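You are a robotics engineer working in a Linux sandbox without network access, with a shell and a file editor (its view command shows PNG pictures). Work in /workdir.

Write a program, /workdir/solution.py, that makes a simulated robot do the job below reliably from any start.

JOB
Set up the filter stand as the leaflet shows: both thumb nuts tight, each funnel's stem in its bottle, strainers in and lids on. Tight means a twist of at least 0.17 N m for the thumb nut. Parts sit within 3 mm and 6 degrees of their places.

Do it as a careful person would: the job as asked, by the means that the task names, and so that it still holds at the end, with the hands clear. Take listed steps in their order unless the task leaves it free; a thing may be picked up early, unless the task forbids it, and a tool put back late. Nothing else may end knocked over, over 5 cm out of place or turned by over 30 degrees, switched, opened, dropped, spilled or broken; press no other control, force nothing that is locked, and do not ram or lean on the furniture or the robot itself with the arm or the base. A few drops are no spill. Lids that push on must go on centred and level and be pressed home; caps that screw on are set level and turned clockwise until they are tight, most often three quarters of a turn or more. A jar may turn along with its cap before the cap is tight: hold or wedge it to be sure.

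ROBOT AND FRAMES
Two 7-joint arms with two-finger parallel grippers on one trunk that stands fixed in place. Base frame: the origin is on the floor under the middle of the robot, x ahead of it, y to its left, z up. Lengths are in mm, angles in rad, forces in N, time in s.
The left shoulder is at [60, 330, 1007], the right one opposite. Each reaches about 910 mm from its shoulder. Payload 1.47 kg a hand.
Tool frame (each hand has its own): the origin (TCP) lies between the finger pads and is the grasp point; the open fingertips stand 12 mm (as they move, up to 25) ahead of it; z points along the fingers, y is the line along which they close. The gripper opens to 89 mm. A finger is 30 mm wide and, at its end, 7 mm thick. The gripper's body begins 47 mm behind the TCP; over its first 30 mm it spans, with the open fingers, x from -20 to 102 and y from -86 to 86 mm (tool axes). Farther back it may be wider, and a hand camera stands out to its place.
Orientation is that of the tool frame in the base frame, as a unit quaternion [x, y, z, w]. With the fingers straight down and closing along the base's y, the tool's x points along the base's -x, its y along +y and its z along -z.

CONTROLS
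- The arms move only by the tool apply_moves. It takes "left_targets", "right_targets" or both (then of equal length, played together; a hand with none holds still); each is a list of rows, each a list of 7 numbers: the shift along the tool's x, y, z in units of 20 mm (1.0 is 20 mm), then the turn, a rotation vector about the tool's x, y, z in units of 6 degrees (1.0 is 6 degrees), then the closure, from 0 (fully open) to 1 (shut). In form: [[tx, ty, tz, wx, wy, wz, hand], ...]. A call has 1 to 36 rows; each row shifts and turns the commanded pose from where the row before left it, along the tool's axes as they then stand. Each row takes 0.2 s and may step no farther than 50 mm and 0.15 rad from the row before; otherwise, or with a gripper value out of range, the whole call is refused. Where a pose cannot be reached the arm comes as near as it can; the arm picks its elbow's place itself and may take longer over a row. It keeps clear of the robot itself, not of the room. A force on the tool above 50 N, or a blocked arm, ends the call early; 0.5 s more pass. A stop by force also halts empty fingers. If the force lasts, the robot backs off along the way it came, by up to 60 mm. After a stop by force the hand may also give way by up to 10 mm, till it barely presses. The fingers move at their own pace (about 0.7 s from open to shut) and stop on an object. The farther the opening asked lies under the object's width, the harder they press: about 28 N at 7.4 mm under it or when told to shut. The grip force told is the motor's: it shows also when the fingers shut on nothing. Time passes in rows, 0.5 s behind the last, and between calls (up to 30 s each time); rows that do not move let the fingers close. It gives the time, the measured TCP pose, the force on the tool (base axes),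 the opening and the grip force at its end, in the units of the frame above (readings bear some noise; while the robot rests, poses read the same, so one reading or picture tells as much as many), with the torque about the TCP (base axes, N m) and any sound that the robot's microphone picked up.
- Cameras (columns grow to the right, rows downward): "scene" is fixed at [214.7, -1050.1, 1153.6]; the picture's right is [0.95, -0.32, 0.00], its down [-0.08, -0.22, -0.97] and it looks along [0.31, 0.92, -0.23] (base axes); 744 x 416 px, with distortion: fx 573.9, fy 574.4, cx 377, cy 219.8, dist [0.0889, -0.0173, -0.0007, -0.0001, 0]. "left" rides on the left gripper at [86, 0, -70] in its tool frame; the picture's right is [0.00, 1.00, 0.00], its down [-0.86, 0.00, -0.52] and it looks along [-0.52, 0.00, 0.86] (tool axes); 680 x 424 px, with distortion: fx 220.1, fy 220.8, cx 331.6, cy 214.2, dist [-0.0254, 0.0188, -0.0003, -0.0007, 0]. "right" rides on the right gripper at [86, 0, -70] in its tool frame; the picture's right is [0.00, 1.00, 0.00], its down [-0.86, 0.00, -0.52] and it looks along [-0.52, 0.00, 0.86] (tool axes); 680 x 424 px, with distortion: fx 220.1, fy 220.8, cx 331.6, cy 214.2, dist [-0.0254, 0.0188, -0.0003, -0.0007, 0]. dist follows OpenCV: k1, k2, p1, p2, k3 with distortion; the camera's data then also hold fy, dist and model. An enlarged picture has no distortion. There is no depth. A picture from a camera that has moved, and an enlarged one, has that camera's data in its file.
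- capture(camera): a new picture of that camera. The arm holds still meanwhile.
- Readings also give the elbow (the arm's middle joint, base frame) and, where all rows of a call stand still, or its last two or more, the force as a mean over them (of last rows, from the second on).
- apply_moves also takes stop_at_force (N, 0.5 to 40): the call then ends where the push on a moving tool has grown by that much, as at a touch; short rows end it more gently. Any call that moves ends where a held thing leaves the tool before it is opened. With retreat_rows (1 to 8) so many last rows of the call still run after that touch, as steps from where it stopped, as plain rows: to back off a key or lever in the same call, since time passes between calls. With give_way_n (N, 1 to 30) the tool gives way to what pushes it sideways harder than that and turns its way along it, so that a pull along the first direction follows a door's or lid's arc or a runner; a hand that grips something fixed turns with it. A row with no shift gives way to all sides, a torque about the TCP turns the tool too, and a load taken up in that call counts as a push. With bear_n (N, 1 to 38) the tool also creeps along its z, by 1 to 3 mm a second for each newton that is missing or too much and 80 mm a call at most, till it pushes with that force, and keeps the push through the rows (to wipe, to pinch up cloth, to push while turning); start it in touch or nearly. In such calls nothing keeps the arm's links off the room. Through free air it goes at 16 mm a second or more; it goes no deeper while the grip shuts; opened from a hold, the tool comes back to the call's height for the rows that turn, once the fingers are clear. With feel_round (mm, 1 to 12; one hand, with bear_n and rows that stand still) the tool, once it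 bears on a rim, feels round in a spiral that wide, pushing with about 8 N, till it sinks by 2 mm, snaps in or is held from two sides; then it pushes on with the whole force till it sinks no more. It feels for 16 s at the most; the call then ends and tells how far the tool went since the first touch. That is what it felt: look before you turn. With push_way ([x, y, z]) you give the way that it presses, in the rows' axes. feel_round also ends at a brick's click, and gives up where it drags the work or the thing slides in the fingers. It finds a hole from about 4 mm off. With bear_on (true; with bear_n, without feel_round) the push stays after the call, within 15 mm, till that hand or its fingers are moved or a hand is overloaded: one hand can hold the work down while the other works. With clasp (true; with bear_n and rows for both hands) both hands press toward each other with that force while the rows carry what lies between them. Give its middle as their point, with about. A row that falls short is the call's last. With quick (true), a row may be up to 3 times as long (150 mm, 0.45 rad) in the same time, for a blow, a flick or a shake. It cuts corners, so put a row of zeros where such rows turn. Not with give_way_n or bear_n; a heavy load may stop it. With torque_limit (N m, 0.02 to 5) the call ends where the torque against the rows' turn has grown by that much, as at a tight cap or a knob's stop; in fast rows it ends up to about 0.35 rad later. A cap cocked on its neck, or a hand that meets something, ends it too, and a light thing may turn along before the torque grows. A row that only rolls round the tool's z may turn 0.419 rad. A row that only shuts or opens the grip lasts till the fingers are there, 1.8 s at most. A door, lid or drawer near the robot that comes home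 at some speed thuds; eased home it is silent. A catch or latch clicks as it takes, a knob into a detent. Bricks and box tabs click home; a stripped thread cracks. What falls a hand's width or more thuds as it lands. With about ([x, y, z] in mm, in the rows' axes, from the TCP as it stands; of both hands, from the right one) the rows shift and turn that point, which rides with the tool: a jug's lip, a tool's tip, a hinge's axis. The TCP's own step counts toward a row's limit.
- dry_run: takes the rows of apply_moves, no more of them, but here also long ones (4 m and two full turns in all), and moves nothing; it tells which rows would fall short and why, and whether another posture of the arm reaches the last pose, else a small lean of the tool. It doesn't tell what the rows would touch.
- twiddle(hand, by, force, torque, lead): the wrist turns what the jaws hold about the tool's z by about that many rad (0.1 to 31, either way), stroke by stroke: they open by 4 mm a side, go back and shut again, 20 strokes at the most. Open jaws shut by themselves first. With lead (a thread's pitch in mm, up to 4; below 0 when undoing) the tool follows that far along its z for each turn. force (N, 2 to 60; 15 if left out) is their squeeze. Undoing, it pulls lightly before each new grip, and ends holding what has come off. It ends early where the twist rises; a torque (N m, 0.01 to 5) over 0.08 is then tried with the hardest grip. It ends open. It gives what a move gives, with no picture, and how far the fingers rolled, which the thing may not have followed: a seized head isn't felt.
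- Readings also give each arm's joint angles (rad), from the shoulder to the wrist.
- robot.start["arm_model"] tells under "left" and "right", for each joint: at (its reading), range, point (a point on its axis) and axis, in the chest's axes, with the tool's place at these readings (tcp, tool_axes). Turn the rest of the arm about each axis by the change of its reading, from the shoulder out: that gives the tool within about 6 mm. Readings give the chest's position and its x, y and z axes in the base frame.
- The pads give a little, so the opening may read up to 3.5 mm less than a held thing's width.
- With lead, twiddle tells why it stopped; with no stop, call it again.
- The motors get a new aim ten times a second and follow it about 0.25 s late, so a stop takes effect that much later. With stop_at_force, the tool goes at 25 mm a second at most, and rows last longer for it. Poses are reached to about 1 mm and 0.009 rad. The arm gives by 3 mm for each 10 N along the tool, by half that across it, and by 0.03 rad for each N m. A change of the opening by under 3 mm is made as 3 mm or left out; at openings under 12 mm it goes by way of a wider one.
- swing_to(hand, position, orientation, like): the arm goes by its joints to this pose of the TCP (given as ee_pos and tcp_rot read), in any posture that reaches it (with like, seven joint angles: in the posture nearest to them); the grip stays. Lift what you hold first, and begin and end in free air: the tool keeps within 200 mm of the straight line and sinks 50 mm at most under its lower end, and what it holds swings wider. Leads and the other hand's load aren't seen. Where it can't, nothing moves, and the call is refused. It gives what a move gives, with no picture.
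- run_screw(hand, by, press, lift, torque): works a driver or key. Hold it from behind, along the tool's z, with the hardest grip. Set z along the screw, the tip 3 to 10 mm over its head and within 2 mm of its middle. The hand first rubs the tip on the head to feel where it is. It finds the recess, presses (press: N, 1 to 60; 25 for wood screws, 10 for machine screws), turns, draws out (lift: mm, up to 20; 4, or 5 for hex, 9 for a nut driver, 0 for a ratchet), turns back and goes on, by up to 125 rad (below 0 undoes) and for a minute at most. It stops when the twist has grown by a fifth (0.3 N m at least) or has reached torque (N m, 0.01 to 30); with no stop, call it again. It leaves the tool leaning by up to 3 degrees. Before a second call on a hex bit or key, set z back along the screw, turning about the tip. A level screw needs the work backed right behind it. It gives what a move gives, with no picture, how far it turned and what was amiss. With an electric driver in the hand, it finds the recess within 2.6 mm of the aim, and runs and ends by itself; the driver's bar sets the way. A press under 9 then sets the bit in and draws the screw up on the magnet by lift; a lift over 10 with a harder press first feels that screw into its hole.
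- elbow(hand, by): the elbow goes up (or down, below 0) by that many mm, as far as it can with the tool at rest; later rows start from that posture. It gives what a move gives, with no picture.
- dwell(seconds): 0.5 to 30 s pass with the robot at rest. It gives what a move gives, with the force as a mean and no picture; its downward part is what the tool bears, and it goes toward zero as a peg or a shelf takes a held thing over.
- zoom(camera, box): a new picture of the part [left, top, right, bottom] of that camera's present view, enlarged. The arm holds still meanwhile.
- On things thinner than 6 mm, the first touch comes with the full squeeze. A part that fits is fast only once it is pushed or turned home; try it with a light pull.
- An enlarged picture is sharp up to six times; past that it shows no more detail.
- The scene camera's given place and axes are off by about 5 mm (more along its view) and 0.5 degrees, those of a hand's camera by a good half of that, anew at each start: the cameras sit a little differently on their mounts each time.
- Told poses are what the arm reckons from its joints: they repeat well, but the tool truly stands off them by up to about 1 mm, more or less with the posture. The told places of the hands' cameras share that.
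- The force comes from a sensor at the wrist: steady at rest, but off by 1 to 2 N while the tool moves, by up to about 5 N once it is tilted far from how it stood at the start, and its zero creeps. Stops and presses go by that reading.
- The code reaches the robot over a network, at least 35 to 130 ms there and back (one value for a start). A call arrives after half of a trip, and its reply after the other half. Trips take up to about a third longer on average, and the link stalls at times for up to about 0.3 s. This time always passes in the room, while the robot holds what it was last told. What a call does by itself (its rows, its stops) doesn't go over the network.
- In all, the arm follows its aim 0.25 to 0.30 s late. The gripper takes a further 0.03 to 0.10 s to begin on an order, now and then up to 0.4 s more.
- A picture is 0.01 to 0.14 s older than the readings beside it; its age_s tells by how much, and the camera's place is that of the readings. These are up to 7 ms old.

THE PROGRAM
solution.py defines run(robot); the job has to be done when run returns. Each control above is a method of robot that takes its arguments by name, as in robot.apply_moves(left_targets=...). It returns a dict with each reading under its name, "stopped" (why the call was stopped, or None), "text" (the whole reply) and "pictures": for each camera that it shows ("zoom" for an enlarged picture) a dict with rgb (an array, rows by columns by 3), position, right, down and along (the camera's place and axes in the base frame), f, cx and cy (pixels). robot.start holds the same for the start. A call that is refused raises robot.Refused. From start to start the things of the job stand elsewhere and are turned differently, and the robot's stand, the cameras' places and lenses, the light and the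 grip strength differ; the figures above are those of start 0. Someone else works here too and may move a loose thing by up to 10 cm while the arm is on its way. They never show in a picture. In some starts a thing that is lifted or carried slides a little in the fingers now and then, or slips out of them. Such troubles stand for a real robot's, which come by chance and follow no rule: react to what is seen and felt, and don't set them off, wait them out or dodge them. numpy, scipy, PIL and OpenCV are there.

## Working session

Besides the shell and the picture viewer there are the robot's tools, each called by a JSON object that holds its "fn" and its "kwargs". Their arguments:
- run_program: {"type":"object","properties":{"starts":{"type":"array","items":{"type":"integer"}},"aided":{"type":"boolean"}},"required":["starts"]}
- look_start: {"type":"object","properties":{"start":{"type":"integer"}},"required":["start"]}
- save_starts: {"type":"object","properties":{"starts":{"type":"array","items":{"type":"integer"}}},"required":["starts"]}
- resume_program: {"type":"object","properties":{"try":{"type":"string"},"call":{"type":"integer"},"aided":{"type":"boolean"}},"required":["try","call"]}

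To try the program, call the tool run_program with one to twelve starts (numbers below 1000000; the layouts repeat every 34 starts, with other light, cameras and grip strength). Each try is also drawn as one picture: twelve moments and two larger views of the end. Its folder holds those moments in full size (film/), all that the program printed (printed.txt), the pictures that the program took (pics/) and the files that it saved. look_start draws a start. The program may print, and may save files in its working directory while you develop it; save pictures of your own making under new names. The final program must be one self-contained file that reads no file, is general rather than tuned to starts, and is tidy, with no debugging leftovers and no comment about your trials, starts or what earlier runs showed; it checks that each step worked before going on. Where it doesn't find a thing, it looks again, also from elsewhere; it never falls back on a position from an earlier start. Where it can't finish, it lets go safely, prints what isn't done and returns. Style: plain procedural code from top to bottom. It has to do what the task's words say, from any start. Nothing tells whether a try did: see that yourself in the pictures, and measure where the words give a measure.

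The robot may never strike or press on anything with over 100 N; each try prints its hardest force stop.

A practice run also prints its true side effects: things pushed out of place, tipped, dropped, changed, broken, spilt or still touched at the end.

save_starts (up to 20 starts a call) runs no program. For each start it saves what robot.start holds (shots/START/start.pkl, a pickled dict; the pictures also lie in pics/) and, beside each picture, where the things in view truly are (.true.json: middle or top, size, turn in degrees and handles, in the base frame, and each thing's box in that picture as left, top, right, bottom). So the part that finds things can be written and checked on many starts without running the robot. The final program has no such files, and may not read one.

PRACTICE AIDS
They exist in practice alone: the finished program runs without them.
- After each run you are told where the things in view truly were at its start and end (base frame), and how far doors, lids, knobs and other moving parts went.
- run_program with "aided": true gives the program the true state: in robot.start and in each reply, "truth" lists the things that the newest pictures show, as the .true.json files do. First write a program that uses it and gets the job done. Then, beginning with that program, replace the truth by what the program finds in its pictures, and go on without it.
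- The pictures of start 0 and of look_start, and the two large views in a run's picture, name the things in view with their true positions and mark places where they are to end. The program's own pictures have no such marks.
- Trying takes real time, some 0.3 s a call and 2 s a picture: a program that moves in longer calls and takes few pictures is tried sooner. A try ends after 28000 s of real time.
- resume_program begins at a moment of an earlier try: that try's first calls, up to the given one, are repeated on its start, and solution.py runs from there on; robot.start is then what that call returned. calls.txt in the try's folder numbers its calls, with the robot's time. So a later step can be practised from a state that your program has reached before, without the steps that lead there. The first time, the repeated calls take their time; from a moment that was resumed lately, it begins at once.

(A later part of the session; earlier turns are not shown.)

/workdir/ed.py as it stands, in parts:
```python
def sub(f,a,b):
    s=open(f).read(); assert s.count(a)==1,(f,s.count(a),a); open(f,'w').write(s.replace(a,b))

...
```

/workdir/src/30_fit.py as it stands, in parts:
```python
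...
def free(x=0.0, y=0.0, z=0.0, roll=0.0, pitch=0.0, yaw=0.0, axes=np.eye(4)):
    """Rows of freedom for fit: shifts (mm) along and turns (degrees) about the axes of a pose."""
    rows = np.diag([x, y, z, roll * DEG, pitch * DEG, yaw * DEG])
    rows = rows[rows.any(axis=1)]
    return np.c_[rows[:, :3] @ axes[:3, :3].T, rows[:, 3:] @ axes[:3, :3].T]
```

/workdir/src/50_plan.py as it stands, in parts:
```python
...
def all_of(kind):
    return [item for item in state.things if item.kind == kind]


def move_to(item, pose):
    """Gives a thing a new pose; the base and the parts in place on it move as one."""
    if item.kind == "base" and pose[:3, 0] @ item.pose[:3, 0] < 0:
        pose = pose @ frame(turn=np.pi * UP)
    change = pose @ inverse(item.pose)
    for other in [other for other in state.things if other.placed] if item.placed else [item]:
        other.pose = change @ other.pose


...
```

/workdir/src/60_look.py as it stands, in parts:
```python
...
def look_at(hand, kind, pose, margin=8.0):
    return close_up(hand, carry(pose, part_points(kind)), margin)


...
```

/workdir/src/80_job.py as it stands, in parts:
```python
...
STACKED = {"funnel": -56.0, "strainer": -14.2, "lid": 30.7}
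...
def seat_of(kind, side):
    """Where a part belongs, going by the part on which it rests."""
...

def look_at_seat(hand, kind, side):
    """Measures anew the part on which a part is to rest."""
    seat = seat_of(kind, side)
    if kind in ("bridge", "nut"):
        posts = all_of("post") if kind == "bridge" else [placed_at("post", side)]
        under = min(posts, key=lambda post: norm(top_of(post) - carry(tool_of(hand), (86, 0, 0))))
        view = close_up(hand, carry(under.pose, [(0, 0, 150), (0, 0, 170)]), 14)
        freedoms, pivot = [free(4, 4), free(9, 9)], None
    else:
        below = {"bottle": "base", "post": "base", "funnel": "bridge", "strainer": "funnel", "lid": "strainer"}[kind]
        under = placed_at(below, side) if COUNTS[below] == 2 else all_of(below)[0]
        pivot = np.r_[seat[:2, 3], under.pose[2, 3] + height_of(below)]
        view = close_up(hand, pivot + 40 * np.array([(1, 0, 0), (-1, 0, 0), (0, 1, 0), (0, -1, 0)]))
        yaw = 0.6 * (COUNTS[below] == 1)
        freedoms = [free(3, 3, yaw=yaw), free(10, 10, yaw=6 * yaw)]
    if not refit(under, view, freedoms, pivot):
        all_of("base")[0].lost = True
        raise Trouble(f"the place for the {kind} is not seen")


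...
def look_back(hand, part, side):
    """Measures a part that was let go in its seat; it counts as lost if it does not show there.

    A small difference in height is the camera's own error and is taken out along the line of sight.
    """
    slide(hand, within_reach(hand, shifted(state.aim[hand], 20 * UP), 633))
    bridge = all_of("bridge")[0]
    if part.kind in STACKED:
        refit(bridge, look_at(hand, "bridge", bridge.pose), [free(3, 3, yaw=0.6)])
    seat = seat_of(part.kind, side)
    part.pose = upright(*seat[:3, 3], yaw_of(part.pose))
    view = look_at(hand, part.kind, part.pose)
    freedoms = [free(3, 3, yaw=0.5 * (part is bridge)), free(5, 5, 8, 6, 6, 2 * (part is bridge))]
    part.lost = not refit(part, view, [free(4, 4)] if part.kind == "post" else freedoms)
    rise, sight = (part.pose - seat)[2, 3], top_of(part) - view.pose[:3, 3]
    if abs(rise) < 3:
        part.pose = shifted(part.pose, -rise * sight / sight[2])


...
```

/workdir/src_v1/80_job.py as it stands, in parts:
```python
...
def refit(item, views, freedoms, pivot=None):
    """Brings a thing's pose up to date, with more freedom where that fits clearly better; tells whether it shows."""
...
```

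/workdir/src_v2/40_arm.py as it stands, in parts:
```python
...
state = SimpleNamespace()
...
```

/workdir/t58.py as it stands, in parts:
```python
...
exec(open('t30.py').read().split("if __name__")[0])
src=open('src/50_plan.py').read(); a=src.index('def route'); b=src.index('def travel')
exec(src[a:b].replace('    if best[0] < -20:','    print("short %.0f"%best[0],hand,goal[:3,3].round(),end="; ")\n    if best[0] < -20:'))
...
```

View /workdir/runs/053_start173/film.png

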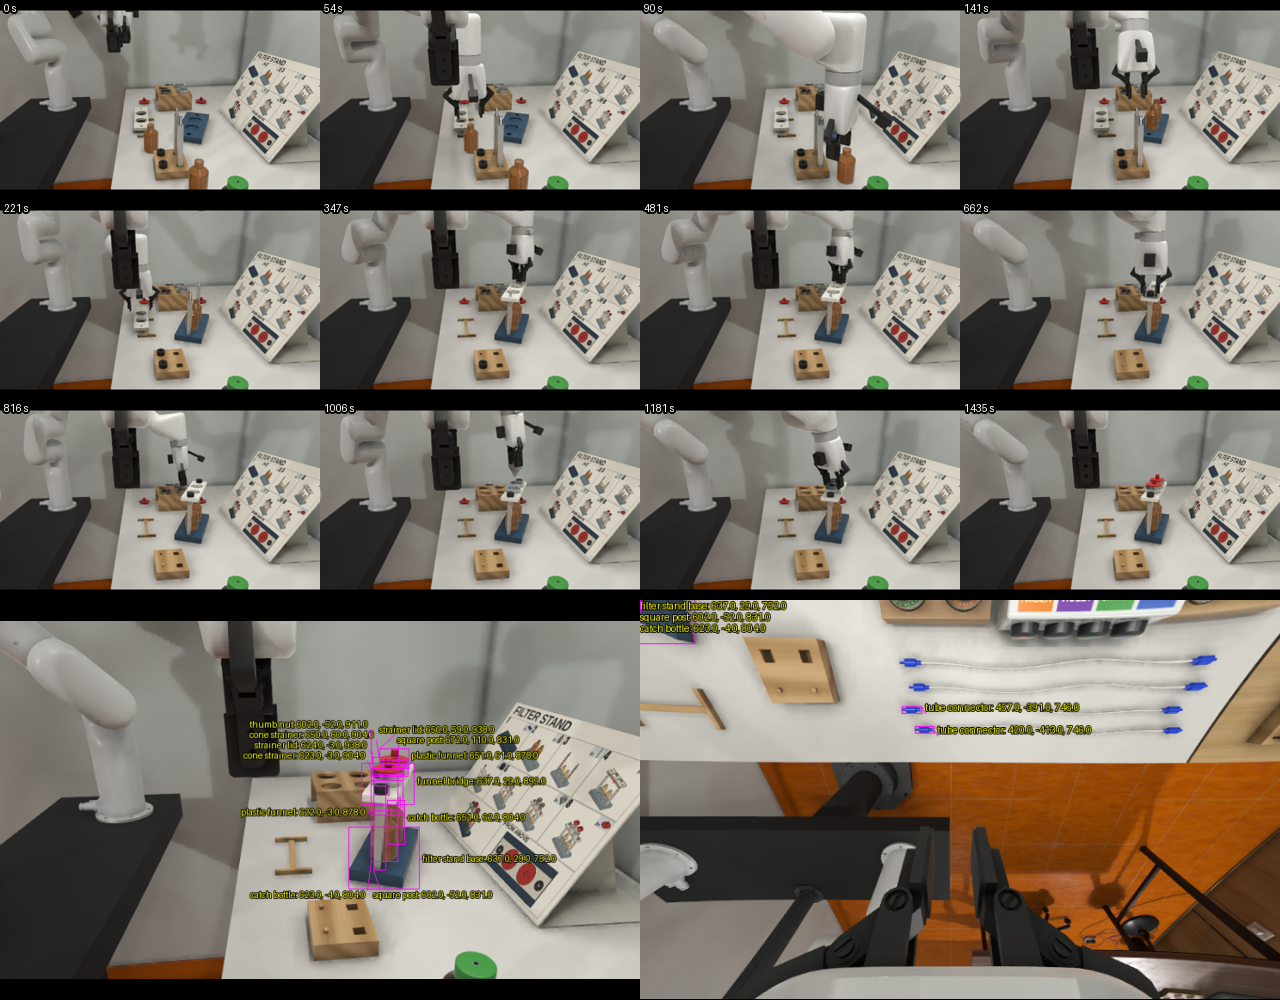

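```bash
cd /workdir && sed -n 966,1260p runs/053_start173/trace.txt | grep -v "^   #" | cut -c1-200
```

```text
===== lid 1 @747 real 1274 cpu 65 rss 308
 grip left w 14 tilt 8 along 0 head 0 -23 from [740.72 316.48 740.  ] r[0. 0. 0.] rest None 1.3s
  fit258 @753 seen_loose lid [740.51 316.11 740.  ] r[0. 0. 0.] d [-0.2 -0.4  0. ] s 0.70 w 0.53
  fit259 @753 seen_loose lid [740.57 316.13 740.17] r[0.13 0.13 0.  ] d [-0.2 -0.3  0.2] s 0.71 w 0.54
  fit260 @756 seen_loose lid [740.37 315.75 740.  ] r[0. 0. 0.] d [-0.1 -0.4  0. ] s 0.62 w 0.42
  fit261 @756 seen_loose lid [740.61 315.9  740.54] r[0.41 0.19 0.  ] d [ 0.1 -0.2  0.5] s 0.70 w 0.49
  fit262 @761 look_in_hand lid [639.41  67.44 956.04] r[ -0.17   0.1  -22.94] d [ 0.5 -0.9  1.2] s 0.65 w 0.46
  fit263 @761 look_in_hand lid [639.42  67.4  956.08] r[ -0.49   0.17 -22.9 ] d [ 0.5 -0.9  1.3] s 0.66 w 0.46
  fit264 @761 look_in_hand lid [639.45  67.43 956.1 ] r[  0.03   0.06 -22.89] d [ 0.6 -0.9 11.3] s 0.67 w 0.46
  fit265 @761 look_in_hand lid [639.44  67.44 956.08] r[  0.07   0.05 -22.86] d [ 0.6 -0.9 21.3] s 0.67 w 0.46
 inhand [ 0.99  0.43 -1.11] [-0.3 -0.   0. ]
  fit266 @762 look_at_seat strainer [649.59  63.8  878.3 ] r[  0.     0.   -58.51] d [0.3 0.  0. ] s 0.49 w 0.33
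  fit267 @762 look_at_seat strainer [649.59  63.8  878.3 ] r[  0.     0.   -58.51] d [0.3 0.  0. ] s 0.49 w 0.33
 depth [ 0.45 -0.44  1.45]
  fit268 @773 look_back bridge [636.2   30.88 892.5 ] r[  -0.     -0.   -113.27] d [0.5 1.7 0. ] s 0.66 w 0.55
  fit269 @774 look_back lid [648.88  62.08 923.2 ] r[  0.     0.   -22.93] d [-1.2 -3.4  0. ] s 0.56 w 0.39
  fit270 @774 look_back lid [649.3   61.98 924.32] r[  0.23   0.01 -22.93] d [-0.8 -3.5  1.1] s 0.69 w 0.51
 offcentre lid [-1.71 -1.87  0.  ] 2.5
 grip left w 14 tilt 16 along 0 head -33 -23 from [648.73  62.19 923.2 ] r[  0.23   0.01 -22.93] rest None 1.8s
  fit271 @776 seen_loose lid [649.14  62.52 923.2 ] r[  0.23   0.01 -22.93] d [0.4 0.3 0. ] s 0.62 w 0.44
  fit272 @776 seen_loose lid [649.39  62.35 924.12] r[  0.09   0.09 -22.93] d [0.7 0.2 0.9] s 0.68 w 0.51
  fit273 @779 seen_loose lid [648.73  62.57 923.2 ] r[  0.23   0.01 -22.93] d [-0.4  0.   0. ] s 0.52 w 0.33
  fit274 @779 seen_loose lid [649.07  62.36 924.24] r[  0.18   0.03 -22.93] d [-0.1 -0.2  1. ] s 0.64 w 0.45
  fit275 @783 look_in_hand lid [631.93  71.99 956.31] r[ -0.67   0.22 -13.62] d [-0.1 -1.   0.3] s 0.65 w 0.46
  fit276 @783 look_in_hand lid [631.92  71.97 956.32] r[ -0.8    0.27 -13.43] d [-0.1 -1.   0.3] s 0.65 w 0.46
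  fit277 @783 look_in_hand lid [631.93  71.98 956.32] r[ -0.63   0.21 -13.43] d [-0.1 -1.  10.3] s 0.65 w 0.46
  fit278 @783 look_in_hand lid [631.91  71.98 956.29] r[ -0.69   0.24 -13.46] d [-0.1 -1.  20.2] s 0.64 w 0.46
 inhand [ 0.38  0.61 -0.16] [-0.64 -0.04  0.  ]
  fit279 @784 look_at_seat strainer [649.31  62.12 878.3 ] r[  0.     0.   -58.43] d [-0.8 -3.4  0. ] s 0.59 w 0.40
  fit280 @784 look_at_seat strainer [649.31  62.12 878.3 ] r[  0.     0.   -58.43] d [-0.8 -3.4  0. ] s 0.59 w 0.40
 depth [ 0.72 -0.04  1.01]
  fit281 @795 look_back bridge [636.01  30.87 892.5 ] r[  -0.     -0.   -113.28] d [0.6 3.4 0. ] s 0.60 w 0.51
  fit282 @796 look_back lid [648.57  61.03 923.2 ] r[  0.     0.   -13.78] d [-1.3 -4.4  0. ] s 0.60 w 0.41
  fit283 @796 look_back lid [648.87  60.92 924.3 ] r[  0.06   0.07 -13.78] d [-1.  -4.6  1.1] s 0.69 w 0.50
 offcentre lid [-1.76 -2.89  0.  ] 3.4
 grip right w 14 tilt 16 along 0 head 31 37 from [648.45  61.08 923.2 ] r[  0.06   0.07 -13.78] rest None 1.6s
  fit284 @802 seen_loose lid [648.    59.55 923.2 ] r[  0.06   0.07 -13.78] d [-0.4 -1.5  0. ] s 0.72 w 0.52
  fit285 @802 seen_loose lid [647.99  59.56 923.28] r[  0.01   0.27 -13.78] d [-0.5 -1.5  0.1] s 0.71 w 0.52
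  fit286 @805 seen_loose lid [648.31  59.41 923.2 ] r[  0.06   0.07 -13.78] d [ 0.3 -0.1  0. ] s 0.67 w 0.45
  fit287 @805 seen_loose lid [648.36  59.44 923.43] r[ -0.05   0.25 -13.78] d [ 0.4 -0.1  0.2] s 0.67 w 0.46
  fit288 @810 look_in_hand lid [633.48  53.9  955.16] r[-0.36 -0.11 -8.44] d [-0.2  0.1  0.3] s 0.65 w 0.44
  fit289 @810 look_in_hand lid [633.5   53.88 955.17] r[-0.48 -0.2  -8.34] d [-0.2  0.   0.3] s 0.65 w 0.44
  fit290 @810 look_in_hand lid [633.46  53.92 955.14] r[-0.06  0.1  -8.33] d [-0.2  0.1 10.2] s 0.63 w 0.44
  fit291 @810 look_in_hand lid [633.51  53.88 955.18] r[-0.46 -0.2  -8.36] d [-0.2  0.  20.3] s 0.65 w 0.44
 inhand [-0.01 -0.39 -0.27] [-0.41 -0.12  0.  ]
  fit292 @811 look_at_seat strainer [648.36  60.81 878.3 ] r[  0.     0.   -58.44] d [-1.5 -4.7  0. ] s 0.66 w 0.46
  fit293 @811 look_at_seat strainer [648.35  60.8  878.3 ] r[  0.     0.   -58.44] d [-1.5 -4.7  0. ] s 0.66 w 0.46
 depth [ 0.9  -0.22  0.17]
  fit294 @821 look_back bridge [635.25  29.05 892.5 ] r[  -0.     -0.   -113.49] d [0.8 2.8 0. ] s 0.70 w 0.56
  fit295 @822 look_back lid [648.98  59.84 923.2 ] r[ 0.    0.   -8.52] d [-0.3 -3.8  0. ] s 0.69 w 0.51
  fit296 @822 look_back lid [648.91  59.78 923.09] r[-0.2   0.2  -8.52] d [-0.3 -3.8 -0.1] s 0.70 w 0.51
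 offcentre lid [-0.62 -2.23  0.  ] 2.3
 grip left w 14 tilt 0 along 0 head -24 -24 from [648.98  59.84 923.2 ] r[ 0.    0.   -8.52] rest None 1.7s
  fit297 @828 seen_loose lid [648.97  61.6  923.2 ] r[ 0.    0.   -8.52] d [-0.   1.8  0. ] s 0.51 w 0.37
  fit298 @828 seen_loose lid [649.58  61.39 924.39] r[ 0.16 -0.   -8.52] d [0.6 1.6 1.2] s 0.71 w 0.55
  fit299 @831 seen_loose lid [649.26  61.59 924.39] r[ 0.16 -0.   -8.52] d [-0.3  0.2  0. ] s 0.66 w 0.45
  fit300 @831 seen_loose lid [649.39  61.6  924.55] r[ 0.37 -0.08 -8.52] d [-0.2  0.2  0.2] s 0.68 w 0.45
  fit301 @837 look_in_hand lid [649.84  62.78 955.14] r[-0.37  0.07 -8.51] d [-0.2 -0.8  0.5] s 0.65 w 0.44
  fit302 @837 look_in_hand lid [649.85  62.76 955.16] r[-0.46  0.1  -8.52] d [-0.1 -0.9  0.5] s 0.65 w 0.43
  fit303 @837 look_in_hand lid [649.84  62.78 955.14] r[-0.01 -0.05 -8.52] d [-0.2 -0.8 10.5] s 0.64 w 0.43
  fit304 @837 look_in_hand lid [645.81  64.18 950.22] r[ 1.09  3.68 -8.51] d [-4.2  0.6 15.5] s 0.31 w 0.21
 inhand [ 0.15  0.59 -0.45] [-0.53  0.11 -0.  ]
  fit305 @838 look_at_seat strainer [648.5   61.39 878.3 ] r[  0.     0.   -58.65] d [-0.8 -2.2  0. ] s 0.46 w 0.31
  fit306 @838 look_at_seat strainer [648.49  61.39 878.3 ] r[  0.     0.   -58.65] d [-0.8 -2.2  0. ] s 0.46 w 0.31
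 depth [ 0.38 -0.52  1.44]
  fit307 @847 look_back bridge [636.25  31.11 892.5 ] r[  -0.     -0.   -113.26] d [1.8 4.3 0. ] s 0.53 w 0.48
  fit308 @848 look_back lid [648.46  59.86 923.2 ] r[ 0.    0.   -8.18] d [-1.7 -5.9  0. ] s 0.53 w 0.38
  fit309 @848 look_back lid [649.04  59.67 924.38] r[ 0.2  -0.03 -8.18] d [-1.1 -6.   1.2] s 0.73 w 0.55
 offcentre lid [-2.21 -4.31  0.  ] 4.8
 grip left w 14 tilt 24 along 0 head -28 -23 from [648.28  59.97 923.2 ] r[ 0.2  -0.03 -8.18] rest None 1.6s
  fit310 @850 seen_loose lid [648.93  60.02 923.2 ] r[ 0.2  -0.03 -8.18] d [0.6 0.  0. ] s 0.64 w 0.44
  fit311 @850 seen_loose lid [649.07  59.95 924.04] r[ 0.17  0.1  -8.18] d [ 0.8 -0.   0.8] s 0.70 w 0.50
  fit312 @853 seen_loose lid [648.74  60.21 923.2 ] r[ 0.2  -0.03 -8.18] d [-0.2  0.2  0. ] s 0.52 w 0.32
  fit313 @853 seen_loose lid [649.04  60.07 924.32] r[ 0.14  0.08 -8.18] d [0.1 0.  1.1] s 0.64 w 0.45
  fit314 @857 look_in_hand lid [623.7   75.94 956.39] r[ 0.06  0.   -3.25] d [-0.9 -0.4 -0.4] s 0.64 w 0.45
  fit315 @857 look_in_hand lid [623.7   75.93 956.38] r[ 0.02  0.02 -3.28] d [-0.9 -0.4 -0.4] s 0.63 w 0.45
  fit316 @857 look_in_hand lid [623.71  75.95 956.39] r[ 0.15 -0.04 -3.28] d [-0.9 -0.4  9.6] s 0.63 w 0.45
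  fit317 @857 look_in_hand lid [623.68  75.94 956.34] r[ 0.    0.03 -3.31] d [-0.9 -0.4 19.6] s 0.63 w 0.44
 inhand [-0.67  0.73  0.09] [ 0.1  -0.17 -0.  ]
  fit318 @858 look_at_seat strainer [649.44  64.1  878.3 ] r[  0.     0.   -58.42] d [-0.7 -1.6  0. ] s 0.24 w 0.18
  fit319 @858 look_at_seat strainer [649.1   60.74 878.3 ] r[  0.     0.   -58.42] d [-1. -5.  0.] s 0.55 w 0.40
 depth [ 0.75 -0.51  0.91]
  fit320 @868 look_back bridge [635.88  30.67 892.5 ] r[  -0.    -0.  -113.3] d [0.6 4.5 0. ] s 0.44 w 0.39
  fit321 @869 look_back lid [648.84  59.8  923.2 ] r[ 0.   0.  -3.2] d [-0.9 -5.5  0. ] s 0.62 w 0.41
  fit322 @869 look_back lid [649.01  59.77 924.11] r[ 0.11  0.12 -3.19] d [-0.8 -5.5  0.9] s 0.68 w 0.47
 offcentre lid [-1.28 -3.94  0.  ] 4.1
 grip right w 14 tilt 24 along 0 head 32 37 from [648.84  59.8  923.2 ] r[ 0.   0.  -3.2] rest None 1.6s
  fit323 @875 seen_loose lid [648.3   58.29 923.2 ] r[ 0.   0.  -3.2] d [-0.5 -1.5  0. ] s 0.67 w 0.47
  fit324 @875 seen_loose lid [648.4   58.36 923.81] r[-0.05  0.17 -3.2 ] d [-0.4 -1.4  0.6] s 0.71 w 0.50
  fit325 @878 seen_loose lid [648.43  58.27 923.2 ] r[ 0.   0.  -3.2] d [ 0.1 -0.   0. ] s 0.66 w 0.44
  fit326 @878 seen_loose lid [648.57  58.33 923.73] r[-0.17  0.17 -3.2 ] d [0.3 0.  0.5] s 0.68 w 0.46
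  fit327 @882 look_in_hand lid [626.24  48.49 955.8 ] r[-0.19 -0.01  1.91] d [0.  0.7 0.3] s 0.63 w 0.44
  fit328 @882 look_in_hand lid [626.25  48.49 955.81] r[-0.23 -0.02  1.91] d [0.  0.7 0.3] s 0.63 w 0.44
  fit329 @882 look_in_hand lid [626.24  48.49 955.8 ] r[-0.24 -0.03  1.91] d [ 0.   0.7 10.3] s 0.63 w 0.44
  fit330 @882 look_in_hand lid [626.23  48.49 955.78] r[-0.21 -0.02  1.91] d [ 0.   0.7 20.3] s 0.63 w 0.44
 inhand [ 0.58 -0.53 -0.06] [-0.04 -0.16  0.  ]
  fit331 @883 look_at_seat strainer [650.87  63.07 878.3 ] r[  0.     0.   -58.46] d [ 1.1 -2.2  0. ] s 0.21 w 0.16
  fit332 @883 look_at_seat strainer [648.46  59.55 878.3 ] r[  0.     0.   -58.46] d [-1.3 -5.7  0. ] s 0.70 w 0.51
 depth [0.69 0.31 0.13]
  fit333 @892 look_back bridge [633.58  25.03 892.5 ] r[  -0.     -0.   -113.41] d [-1.   0.1  0. ] s 0.64 w 0.51
  fit334 @893 look_back lid [648.68  58.21 923.2 ] r[0.  0.  1.8] d [ 1.1 -1.4  0. ] s 0.71 w 0.49
  fit335 @893 look_back lid [648.62  58.19 923.09] r[-0.08  0.23  1.8 ] d [ 1.1 -1.4 -0.1] s 0.71 w 0.49
 offcentre lid [0.8  0.15 0.  ] 0.8
===== lid -1 @893 real 1508 cpu 80 rss 308
 grip left w 14 tilt 8 along 0 head -10 -38 from [451.71 341.3  740.  ] r[0. 0. 0.] rest None 1.5s
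  fit336 @896 seen_loose lid [451.62 340.88 740.  ] r[0. 0. 0.] d [-0.1 -0.4  0. ] s 0.75 w 0.56
  fit337 @896 seen_loose lid [451.54 340.92 739.84] r[0.18 0.02 0.  ] d [-0.2 -0.4 -0.2] s 0.75 w 0.56
  fit338 @899 seen_loose lid [451.37 340.81 740.  ] r[0. 0. 0.] d [-0.2 -0.1  0. ] s 0.72 w 0.50
  fit339 @899 seen_loose lid [451.3  340.93 739.92] r[0.41 0.13 0.  ] d [-0.3  0.1 -0.1] s 0.73 w 0.50
  fit340 @910 look_in_hand lid [609.37  -3.98 955.53] r[ -0.54   0.25 -27.74] d [-0.3 -1.2  0.1] s 0.68 w 0.46
  fit341 @910 look_in_hand lid [609.37  -3.98 955.53] r[ -0.58   0.27 -27.69] d [-0.3 -1.2  0.1] s 0.68 w 0.46
  fit342 @910 look_in_hand lid [609.35  -3.97 955.5 ] r[ -0.56   0.3  -27.69] d [-0.4 -1.2 10.1] s 0.68 w 0.47
  fit343 @910 look_in_hand lid [609.35  -3.97 955.51] r[ -0.39   0.22 -27.68] d [-0.3 -1.2 20.1] s 0.68 w 0.46
 inhand [ 0.51  0.99 -0.05] [-0.27 -0.06  0.  ]
  fit344 @911 look_at_seat strainer [620.18  -5.76 878.3 ] r[  0.     0.   161.52] d [3.4 2.3 0. ] s 0.19 w 0.12
  fit345 @911 look_at_seat strainer [619.49  -1.8  878.3 ] r[  0.     0.   161.52] d [2.7 6.3 0. ] s 0.53 w 0.34
 depth [1.17 0.5  1.03]
  fit346 @920 look_back bridge [635.47  30.07 892.5 ] r[  -0.     -0.   -113.28] d [-0.8 -1.2  0. ] s 0.59 w 0.48
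  fit347 @921 look_back lid [621.83  -1.1  923.2 ] r[  0.     0.   -27.84] d [3.1 2.  0. ] s 0.57 w 0.39
  fit348 @921 look_back lid [622.23  -1.41 924.48] r[ -0.04  -0.07 -27.84] d [3.5 1.7 1.3] s 0.72 w 0.53
 offcentre lid [0.41 2.02 0.  ] 2.1
 grip right w 14 tilt 8 along 0 head 32 37 from [621.68  -1.01 923.2 ] r[ -0.04  -0.07 -27.84] rest None 2.2s
  fit349 @927 seen_loose lid [621.14  -3.33 923.2 ] r[ -0.04  -0.07 -27.84] d [-0.5 -2.3  0. ] s 0.68 w 0.51
  fit350 @927 seen_loose lid [621.26  -3.19 923.69] r[  0.02   0.25 -27.84] d [-0.4 -2.2  0.5] s 0.74 w 0.55
  fit351 @930 seen_loose lid [621.37  -3.29 923.2 ] r[ -0.04  -0.07 -27.84] d [0.2 0.  0. ] s 0.70 w 0.48
  fit352 @930 seen_loose lid [621.36  -3.21 923.37] r[ -0.07   0.26 -27.84] d [0.2 0.1 0.2] s 0.72 w 0.50
  fit353 @934 look_in_hand lid [610.89  -8.23 954.81] r[ -0.28   0.21 -23.65] d [-0.1  0.5  0. ] s 0.69 w 0.46
  fit354 @934 look_in_hand lid [610.88  -8.23 954.81] r[ -0.29   0.23 -23.66] d [-0.1  0.5  0. ] s 0.69 w 0.47
  fit355 @934 look_in_hand lid [610.88  -8.23 954.8 ] r[ -0.29   0.24 -23.66] d [-0.1  0.5 10. ] s 0.69 w 0.47
  fit356 @934 look_in_hand lid [610.69  -8.44 954.89] r[ -1.2    0.39 -23.67] d [-0.3  0.3 20.1] s 0.63 w 0.41
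 inhand [ 0.31 -0.48  0.03] [ 0.05 -0.22  0.  ]
  fit357 @935 look_at_seat strainer [620.24  -3.44 878.3 ] r[  0.     0.   161.64] d [ 1.5 -0.4  0. ] s 0.62 w 0.44
  fit358 @935 look_at_seat strainer [620.24  -3.44 878.3 ] r[  0.     0.   161.64] d [ 1.5 -0.4  0. ] s 0.62 w 0.44
 depth [0.63 0.23 0.02]
  fit359 @942 look_back bridge [635.68  29.3  892.5 ] r[  -0.     -0.   -113.39] d [-1.3 -0.4  0. ] s 0.47 w 0.39
  fit360 @943 look_back lid [622.48  -3.65 923.2 ] r[  0.     0.   -23.14] d [3.6 0.2 0. ] s 0.69 w 0.50
  fit361 @943 look_back lid [622.48  -3.54 923.44] r[  0.08   0.38 -23.14] d [3.6 0.3 0.2] s 0.70 w 0.51
 offcentre lid [1.1  0.09 0.  ] 1.1
!! The filter stand is set up.
```

```bash
cd /workdir && cat ed.py xq.py && python3 - <<'E'
from ed import sub
sub('src/50_plan.py','''    """Gives a thing a new pose; the base and the parts in place on it move as one."""''','''    """Gives a thing a new pose; the stand moves as one, but for the play that a stacked part has."""''')
sub('src/50_plan.py','''    for other in [other for other in state.things if other.placed] if item.placed else [item]:
''','''    fixed = item.placed and item.kind not in STACKED
    for other in [other for other in state.things if other.placed] if fixed else [item]:
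''')
sub('src/80_job.py','''def look_at_seat(hand, kind, side):
    """Measures anew the part on which a part is to rest."""
    seat = seat_of(kind, side)
''','''def look_at_bridge(hand):
    bridge = all_of("bridge")[0]
    refit(bridge, look_at(hand, "bridge", bridge.pose), [free(4, 4, yaw=0.6)])


def look_at_seat(hand, kind, side):
    """Measures anew the part on which a part is to rest."""
    if kind in ("strainer", "lid"):
        look_at_bridge(hand)
    seat = seat_of(kind, side)
''')
sub('src/80_job.py','''    bridge = all_of("bridge")[0]
    if part.kind in STACKED:
        refit(bridge, look_at(hand, "bridge", bridge.pose), [free(3, 3, yaw=0.6)])
    seat = seat_of(part.kind, side)
''','''    if part.kind in STACKED:
        look_at_bridge(hand)
    seat, oblong = seat_of(part.kind, side), part.kind == "bridge"
''')
sub('src/80_job.py','''[free(3, 3, yaw=0.5 * (part is bridge)), free(5, 5, 8, 6, 6, 2 * (part is bridge))]''','''[free(3, 3, yaw=0.5 * oblong), free(5, 5, 8, 6, 6, 2 * oblong)]''')
E
./build.sh dev xq.py
```

```text
def sub(f,a,b):
    s=open(f).read(); assert s.count(a)==1,(f,s.count(a),a); open(f,'w').write(s.replace(a,b))

def cut(f,a,b,new):
    s=open(f).read(); assert s.count(a)==1,(a,s.count(a)); i=s.index(a); j=s.index(b,i) if b else len(s); open(f,'w').write(s[:i]+new+s[j:])

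# quick scan: no screwing
def screw_down(hand,nut): state.held[hand]=None; nut.tight=True
_sw=sits_well
def sits_well(part,*a): return part.tight or _sw(part,*a)
_lb=look_back
def look_back(hand,part,side):
    if part.kind=='nut': part.pose=shifted(seat_of('nut',side),8*UP)
    else: _lb(hand,part,side)
1957 solution.py
```

{"fn": "run_program", "kwargs": {"starts": [173,176,179,180,181,182]}}

```text
start 173: the program ran to its end; ended at 552 s after 405 calls; force stops 0; side effects: none; picture: runs/054_start173/film.png
truly, at the start (base frame, mm): filter stand base middle [636.0, 29.0, 752.0], turned 67.0 degrees; funnel bridge middle [435.0, 124.0, 756.0], turned 89.0 degrees; square post middle [537.0, -173.0, 831.0], turned -89.0 degrees; catch bottle middle [464.0, -104.0, 786.0], turned -79.0 degrees; plastic funnel middle [632.0, 337.0, 791.0], turned -89.0 degrees; cone strainer middle [598.0, 471.0, 765.0], turned 65.0 degrees; strainer lid middle [453.0, 340.0, 754.0], turned 9.0 degrees; square post middle [537.0, -233.0, 831.0], turned -89.0 degrees; catch bottle middle [570.0, -313.0, 786.0], turned 113.0 degrees; plastic funnel middle [633.0, 258.0, 791.0], turned -89.0 degrees; cone strainer middle [554.0, 256.0, 803.0], turned -89.0 degrees; strainer lid middle [742.0, 315.0, 754.0], turned -69.0 degrees; thumb nut middle [490.0, -173.0, 772.0], turned -89.0 degrees; thumb nut middle [490.0, -233.0, 772.0], turned -89.0 degrees; funnel rack middle [593.0, 297.0, 779.0], turned -89.0 degrees; post block middle [515.0, -203.0, 756.0], turned -89.0 degrees
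truly, at the end (base frame, mm): filter stand base middle [636.0, 29.0, 752.0], turned 67.0 degrees; funnel bridge middle [637.0, 29.0, 899.0], turned 67.0 degrees; square post middle [671.0, 110.0, 831.0], turned 67.0 degrees; catch bottle middle [650.0, 62.0, 804.0], turned -17.0 degrees; plastic funnel middle [624.0, -4.0, 878.0], turned -172.0 degrees; cone strainer middle [623.0, -4.0, 904.0], turned -42.0 degrees; strainer lid middle [623.0, -4.0, 938.0], turned -19.0 degrees; square post middle [602.0, -52.0, 831.0], turned -23.0 degrees; catch bottle middle [623.0, -3.0, 804.0], turned -160.0 degrees; plastic funnel middle [651.0, 62.0, 878.0], turned -148.0 degrees; cone strainer middle [651.0, 63.0, 904.0], turned -71.0 degrees; strainer lid middle [651.0, 64.0, 938.0], turned -93.0 degrees; thumb nut middle [671.0, 110.0, 919.0], turned -5.0 degrees; thumb nut middle [602.0, -52.0, 919.0], turned -18.0 degrees; tube connector middle [420.0, -413.0, 746.0], turned 180.0 degrees; tube connector middle [457.0, -391.0, 746.0], turned 180.0 degrees
@145 With a bridge: the bridge is out of the fingers.
@153 found bridge [433. 124. 756.] lean 0
@401 The filter stand is set up.

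start 176: the program ran to its end; ended at 641 s after 452 calls; force stops 0; side effects: none; picture: runs/054_start176/film.png
truly, at the start (base frame, mm): filter stand base middle [577.0, 82.0, 752.0], turned -79.0 degrees; funnel bridge middle [385.0, 165.0, 746.0], turned 92.0 degrees; square post middle [658.0, -139.0, 831.0], turned -102.0 degrees; catch bottle middle [492.0, -203.0, 786.0], turned -72.0 degrees; plastic funnel middle [719.0, 153.0, 781.0], turned -154.0 degrees; cone strainer middle [814.0, 398.0, 765.0], turned -110.0 degrees; strainer lid middle [484.0, 398.0, 754.0], turned 167.0 degrees; square post middle [645.0, -197.0, 831.0], turned -102.0 degrees; catch bottle middle [477.0, -99.0, 786.0], turned 71.0 degrees; plastic funnel middle [535.0, 511.0, 781.0], turned 125.0 degrees; cone strainer middle [570.0, 310.0, 803.0], turned -90.0 degrees; strainer lid middle [474.0, 290.0, 754.0], turned -82.0 degrees; thumb nut middle [612.0, -129.0, 772.0], turned -102.0 degrees; thumb nut middle [599.0, -187.0, 772.0], turned -102.0 degrees; funnel rack middle [610.0, 350.0, 779.0], turned -90.0 degrees; bridge rest middle [450.0, 100.0, 745.0], turned -90.0 degrees
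truly, at the end (base frame, mm): filter stand base middle [577.0, 82.0, 752.0], turned -79.0 degrees; funnel bridge middle [577.0, 83.0, 899.0], turned 101.0 degrees; square post middle [594.0, -4.0, 831.0], turned -79.0 degrees; catch bottle middle [571.0, 119.0, 804.0], turned -1.0 degrees; plastic funnel middle [584.0, 48.0, 878.0], turned 122.0 degrees; cone strainer middle [571.0, 118.0, 904.0], turned -140.0 degrees; strainer lid middle [570.0, 118.0, 938.0], turned 140.0 degrees; square post middle [560.0, 168.0, 831.0], turned -79.0 degrees; catch bottle middle [584.0, 47.0, 804.0], turned 36.0 degrees; plastic funnel middle [570.0, 119.0, 878.0], turned 6.0 degrees; cone strainer middle [584.0, 47.0, 904.0], turned -124.0 degrees; strainer lid middle [585.0, 47.0, 938.0], turned -80.0 degrees; thumb nut middle [594.0, -4.0, 919.0], turned -35.0 degrees; thumb nut middle [560.0, 168.0, 919.0], turned -33.0 degrees; tube connector middle [420.0, -363.0, 746.0], turned 180.0 degrees; amber feed bottle middle [625.0, -435.0, 795.0], turned -90.0 degrees
@192 With a nut: the nut does not go into its place.
@203 found nut [ 610. -129.  773.] lean 0
@213 With a nut: the place for the nut is not seen.
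@228 found base [575.  85. 752.] lean 0
@236 found nut [ 610. -127.  774.] lean 0
@448 The filter stand is set up.

start 179: the program ran to its end; ended at 464 s after 342 calls; force stops 0; side effects: none; picture: runs/054_start179/film.png
truly, at the start (base frame, mm): filter stand base middle [597.0, -3.0, 752.0], turned 111.0 degrees; funnel bridge middle [436.0, 42.0, 755.0], turned -101.0 degrees; square post middle [668.0, -254.0, 831.0], turned -105.0 degrees; catch bottle middle [533.0, -273.0, 786.0], turned -171.0 degrees; plastic funnel middle [772.0, 138.0, 781.0], turned -170.0 degrees; cone strainer middle [437.0, 417.0, 765.0], turned 10.0 degrees; strainer lid middle [487.0, 258.0, 754.0], turned -89.0 degrees; square post middle [653.0, -312.0, 831.0], turned -105.0 degrees; catch bottle middle [448.0, -199.0, 786.0], turned -41.0 degrees; plastic funnel middle [741.0, 419.0, 781.0], turned -171.0 degrees; cone strainer middle [516.0, 399.0, 765.0], turned 172.0 degrees; strainer lid middle [379.0, 265.0, 754.0], turned -13.0 degrees; thumb nut middle [623.0, -241.0, 772.0], turned -105.0 degrees; thumb nut middle [607.0, -299.0, 772.0], turned -105.0 degrees; funnel rack middle [610.0, 250.0, 779.0], turned -90.0 degrees; dosing pump middle [618.0, -700.0, 778.0], turned -90.0 degrees
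truly, at the end (base frame, mm): filter stand base middle [597.0, -3.0, 752.0], turned 111.0 degrees; funnel bridge middle [598.0, -3.0, 899.0], turned -69.0 degrees; square post middle [629.0, -85.0, 831.0], turned -159.0 degrees; catch bottle middle [584.0, 32.0, 804.0], turned -90.0 degrees; plastic funnel middle [611.0, -36.0, 878.0], turned -179.0 degrees; cone strainer middle [585.0, 31.0, 904.0], turned -13.0 degrees; strainer lid middle [612.0, -36.0, 938.0], turned -127.0 degrees; square post middle [565.0, 79.0, 831.0], turned 21.0 degrees; catch bottle middle [611.0, -36.0, 804.0], turned -24.0 degrees; plastic funnel middle [584.0, 31.0, 878.0], turned 75.0 degrees; cone strainer middle [611.0, -35.0, 904.0], turned 173.0 degrees; strainer lid middle [585.0, 30.0, 938.0], turned 23.0 degrees; thumb nut middle [629.0, -85.0, 919.0], turned -52.0 degrees; thumb nut middle [565.0, 79.0, 919.0], turned -36.0 degrees; tube connector middle [420.0, -463.0, 746.0], turned 180.0 degrees; tube connector middle [457.0, -441.0, 746.0], turned 180.0 degrees
@338 The filter stand is set up.

start 180: the program ran to its end; ended at 539 s after 267 calls; force stops 0; side effects: none; picture: runs/054_start180/film.png
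truly, at the start (base frame, mm): filter stand base middle [617.0, 200.0, 752.0], turned 176.0 degrees; funnel bridge middle [422.0, 21.0, 755.0], turned -83.0 degrees; square post middle [665.0, -75.0, 831.0], turned -52.0 degrees; catch bottle middle [703.0, 73.0, 786.0], turned -146.0 degrees; plastic funnel middle [783.0, 375.0, 781.0], turned 132.0 degrees; cone strainer middle [572.0, 534.0, 765.0], turned 134.0 degrees; strainer lid middle [457.0, 367.0, 754.0], turned 73.0 degrees; square post middle [702.0, -122.0, 831.0], turned -52.0 degrees; catch bottle middle [499.0, -169.0, 786.0], turned 8.0 degrees; plastic funnel middle [556.0, 64.0, 781.0], turned -27.0 degrees; cone strainer middle [567.0, 324.0, 803.0], turned -87.0 degrees; strainer lid middle [425.0, 278.0, 754.0], turned -98.0 degrees; thumb nut middle [628.0, -104.0, 772.0], turned -52.0 degrees; thumb nut middle [665.0, -151.0, 772.0], turned -52.0 degrees; funnel rack middle [605.0, 366.0, 779.0], turned -87.0 degrees; bridge rest middle [450.0, 100.0, 745.0], turned -90.0 degrees
truly, at the end (base frame, mm): filter stand base middle [617.0, 200.0, 752.0], turned 176.0 degrees; funnel bridge middle [618.0, 200.0, 899.0], turned -4.0 degrees; square post middle [705.0, 193.0, 831.0], turned -5.0 degrees; catch bottle middle [653.0, 197.0, 804.0], turned -94.0 degrees; plastic funnel middle [783.0, 375.0, 781.0], turned 132.0 degrees; cone strainer middle [572.0, 534.0, 765.0], turned 134.0 degrees; strainer lid middle [457.0, 367.0, 754.0], turned 73.0 degrees; square post middle [529.0, 207.0, 831.0], turned -4.0 degrees; catch bottle middle [581.0, 203.0, 804.0], turned 54.0 degrees; plastic funnel middle [556.0, 64.0, 781.0], turned -27.0 degrees; cone strainer middle [567.0, 324.0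, 803.0], turned -87.0 degrees; strainer lid middle [425.0, 278.0, 754.0], turned -98.0 degrees; thumb nut middle [705.0, 193.0, 919.0], turned 33.0 degrees; thumb nut middle [603.0, 126.0, 746.0], turned 103.0 degrees; tube connector middle [420.0, -363.0, 746.0], turned 180.0 degrees; amber feed bottle middle [625.0, -435.0, 795.0], turned -90.0 degrees
@187 With a nut: the nut is out of the fingers.
@199 found nut [603. 126. 749.] lean 1
@199 With a nut: no grip reaches the nut and its place.
@203 found nut [603. 126. 750.] lean 1
@203 With a nut: the nut cannot be pushed free.
@207 found nut [604. 126. 748.] lean 2
@207 With a nut: no grip reaches the nut and its place.
@211 found nut [603. 127. 749.] lean 2
@211 With a nut: the nut cannot be pushed free.
@215 found nut [603. 126. 749.] lean 2
@215 With a nut: no grip reaches the nut and its place.
@219 found nut [603. 126. 748.] lean 2
@219 With a nut: the nut cannot be pushed free.
@223 found nut [604. 126. 748.] lean 1
@223 With a nut: no grip reaches the nut and its place.
@227 found nut [604. 126. 749.] lean 2
@227 With a nut: the nut cannot be pushed free.
@231 found nut [603. 126. 749.] lean 2
@231 With a nut: no grip reaches the nut and its place.
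@235 found nut [603. 126. 748.] lean 2
@235 With a nut: the nut cannot be pushed free.
@239 found nut [604. 126. 748.] lean 1
@239 With a nut: no grip reaches the nut and its place.
@243 found nut [603. 126. 749.] lean 1
@243 With a nut: the nut cannot be pushed free.
@247 found nut [603. 126. 748.] lean 1
@247 With a nut: no grip reaches the nut and its place.
@251 found nut [603. 126. 750.] lean 2
@251 With a nut: the nut cannot be pushed free.
@255 found nut [603. 126. 748.] lean 1
@255 With a nut: no grip reaches the nut and its place.
@259 found nut [604. 127. 749.] lean 1
@259 With a nut: the nut cannot be pushed free.
@263 found nut [604. 126. 748.] lean 1
@263 With a nut: no grip reaches the nut and its place.
@263 Stopped: a nut could not be put in its place. Not done: nut, funnel, funnel, strainer, strainer, lid, lid.

start 181: the program ran to its end; ended at 574 s after 418 calls; force stops 0; side effects: none; picture: runs/054_start181/film.png
truly, at the start (base frame, mm): filter stand base middle [574.0, -29.0, 752.0], turned -76.0 degrees; funnel bridge middle [434.0, -4.0, 756.0], turned -80.0 degrees; square post middle [683.0, -205.0, 831.0], turned -102.0 degrees; catch bottle middle [552.0, -230.0, 786.0], turned 1.0 degrees; plastic funnel middle [647.0, 284.0, 791.0], turned -88.0 degrees; cone strainer middle [542.0, 426.0, 765.0], turned 1.0 degrees; strainer lid middle [478.0, 331.0, 754.0], turned -169.0 degrees; square post middle [670.0, -264.0, 831.0], turned -102.0 degrees; catch bottle middle [434.0, -212.0, 786.0], turned 64.0 degrees; plastic funnel middle [715.0, 102.0, 781.0], turned -7.0 degrees; cone strainer middle [705.0, -29.0, 765.0], turned 169.0 degrees; strainer lid middle [415.0, 248.0, 754.0], turned 107.0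 degrees; thumb nut middle [637.0, -196.0, 772.0], turned -102.0 degrees; thumb nut middle [624.0, -254.0, 772.0], turned -102.0 degrees; funnel rack middle [608.0, 243.0, 779.0], turned -88.0 degrees; bridge rest middle [434.0, -4.0, 745.0], turned -80.0 degrees
truly, at the end (base frame, mm): filter stand base middle [574.0, -29.0, 752.0], turned -76.0 degrees; funnel bridge middle [574.0, -30.0, 899.0], turned -76.0 degrees; square post middle [595.0, -115.0, 831.0], turned -166.0 degrees; catch bottle middle [583.0, -64.0, 804.0], turned -5.0 degrees; plastic funnel middle [565.0, 6.0, 878.0], turned -159.0 degrees; cone strainer middle [566.0, 5.0, 904.0], turned -106.0 degrees; strainer lid middle [566.0, 4.0, 938.0], turned 145.0 degrees; square post middle [552.0, 56.0, 831.0], turned 14.0 degrees; catch bottle middle [565.0, 6.0, 804.0], turned 158.0 degrees; plastic funnel middle [582.0, -64.0, 878.0], turned -24.0 degrees; cone strainer middle [583.0, -63.0, 904.0], turned -153.0 degrees; strainer lid middle [583.0, -63.0, 938.0], turned 46.0 degrees; thumb nut middle [595.0, -115.0, 919.0], turned -53.0 degrees; thumb nut middle [552.0, 56.0, 919.0], turned -37.0 degrees; tube connector middle [420.0, -463.0, 746.0], turned 180.0 degrees; tube connector middle [457.0, -441.0, 746.0], turned 180.0 degrees
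@414 The filter stand is set up.

start 182: the program ran to its end; ended at 491 s after 371 calls; force stops 0; side effects: none; picture: runs/054_start182/film.png
truly, at the start (base frame, mm): filter stand base middle [714.0, -12.0, 752.0], turned -107.0 degrees; funnel bridge middle [508.0, -176.0, 746.0], turned -150.0 degrees; square post middle [736.0, -219.0, 831.0], turned -93.0 degrees; catch bottle middle [555.0, -406.0, 786.0], turned 131.0 degrees; plastic funnel middle [655.0, 386.0, 781.0], turned 35.0 degrees; cone strainer middle [611.0, 239.0, 803.0], turned -90.0 degrees; strainer lid middle [520.0, 269.0, 754.0], turned 166.0 degrees; square post middle [733.0, -279.0, 831.0], turned -93.0 degrees; catch bottle middle [683.0, -364.0, 786.0], turned 89.0 degrees; plastic funnel middle [691.0, 160.0, 791.0], turned -90.0 degrees; cone strainer middle [531.0, 374.0, 765.0], turned -179.0 degrees; strainer lid middle [468.0, 107.0, 754.0], turned -25.0 degrees; thumb nut middle [690.0, -217.0, 772.0], turned -93.0 degrees; thumb nut middle [686.0, -277.0, 772.0], turned -93.0 degrees; funnel rack middle [651.0, 199.0, 779.0], turned -90.0 degrees; bridge rest middle [500.0, -50.0, 745.0], turned -90.0 degrees
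truly, at the end (base frame, mm): filter stand base middle [714.0, -12.0, 752.0], turned -107.0 degrees; funnel bridge middle [715.0, -12.0, 899.0], turned -107.0 degrees; square post middle [740.0, 72.0, 831.0], turned -17.0 degrees; catch bottle middle [703.0, -46.0, 804.0], turned -176.0 degrees; plastic funnel middle [704.0, -46.0, 878.0], turned -78.0 degrees; cone strainer middle [726.0, 22.0, 904.0], turned -81.0 degrees; strainer lid middle [704.0, -45.0, 938.0], turned 173.0 degrees; square post middle [688.0, -96.0, 831.0], turned -18.0 degrees; catch bottle middle [725.0, 23.0, 804.0], turned 102.0 degrees; plastic funnel middle [725.0, 22.0, 878.0], turned -53.0 degrees; cone strainer middle [704.0, -46.0, 904.0], turned 73.0 degrees; strainer lid middle [726.0, 22.0, 938.0], turned -62.0 degrees; thumb nut middle [740.0, 72.0, 919.0], turned 16.0 degrees; thumb nut middle [688.0, -96.0, 919.0], turned -24.0 degrees; tube connector middle [470.0, -513.0, 746.0], turned 180.0 degrees; tube connector middle [507.0, -491.0, 746.0], turned 180.0 degrees
@370 The filter stand is set up.
```

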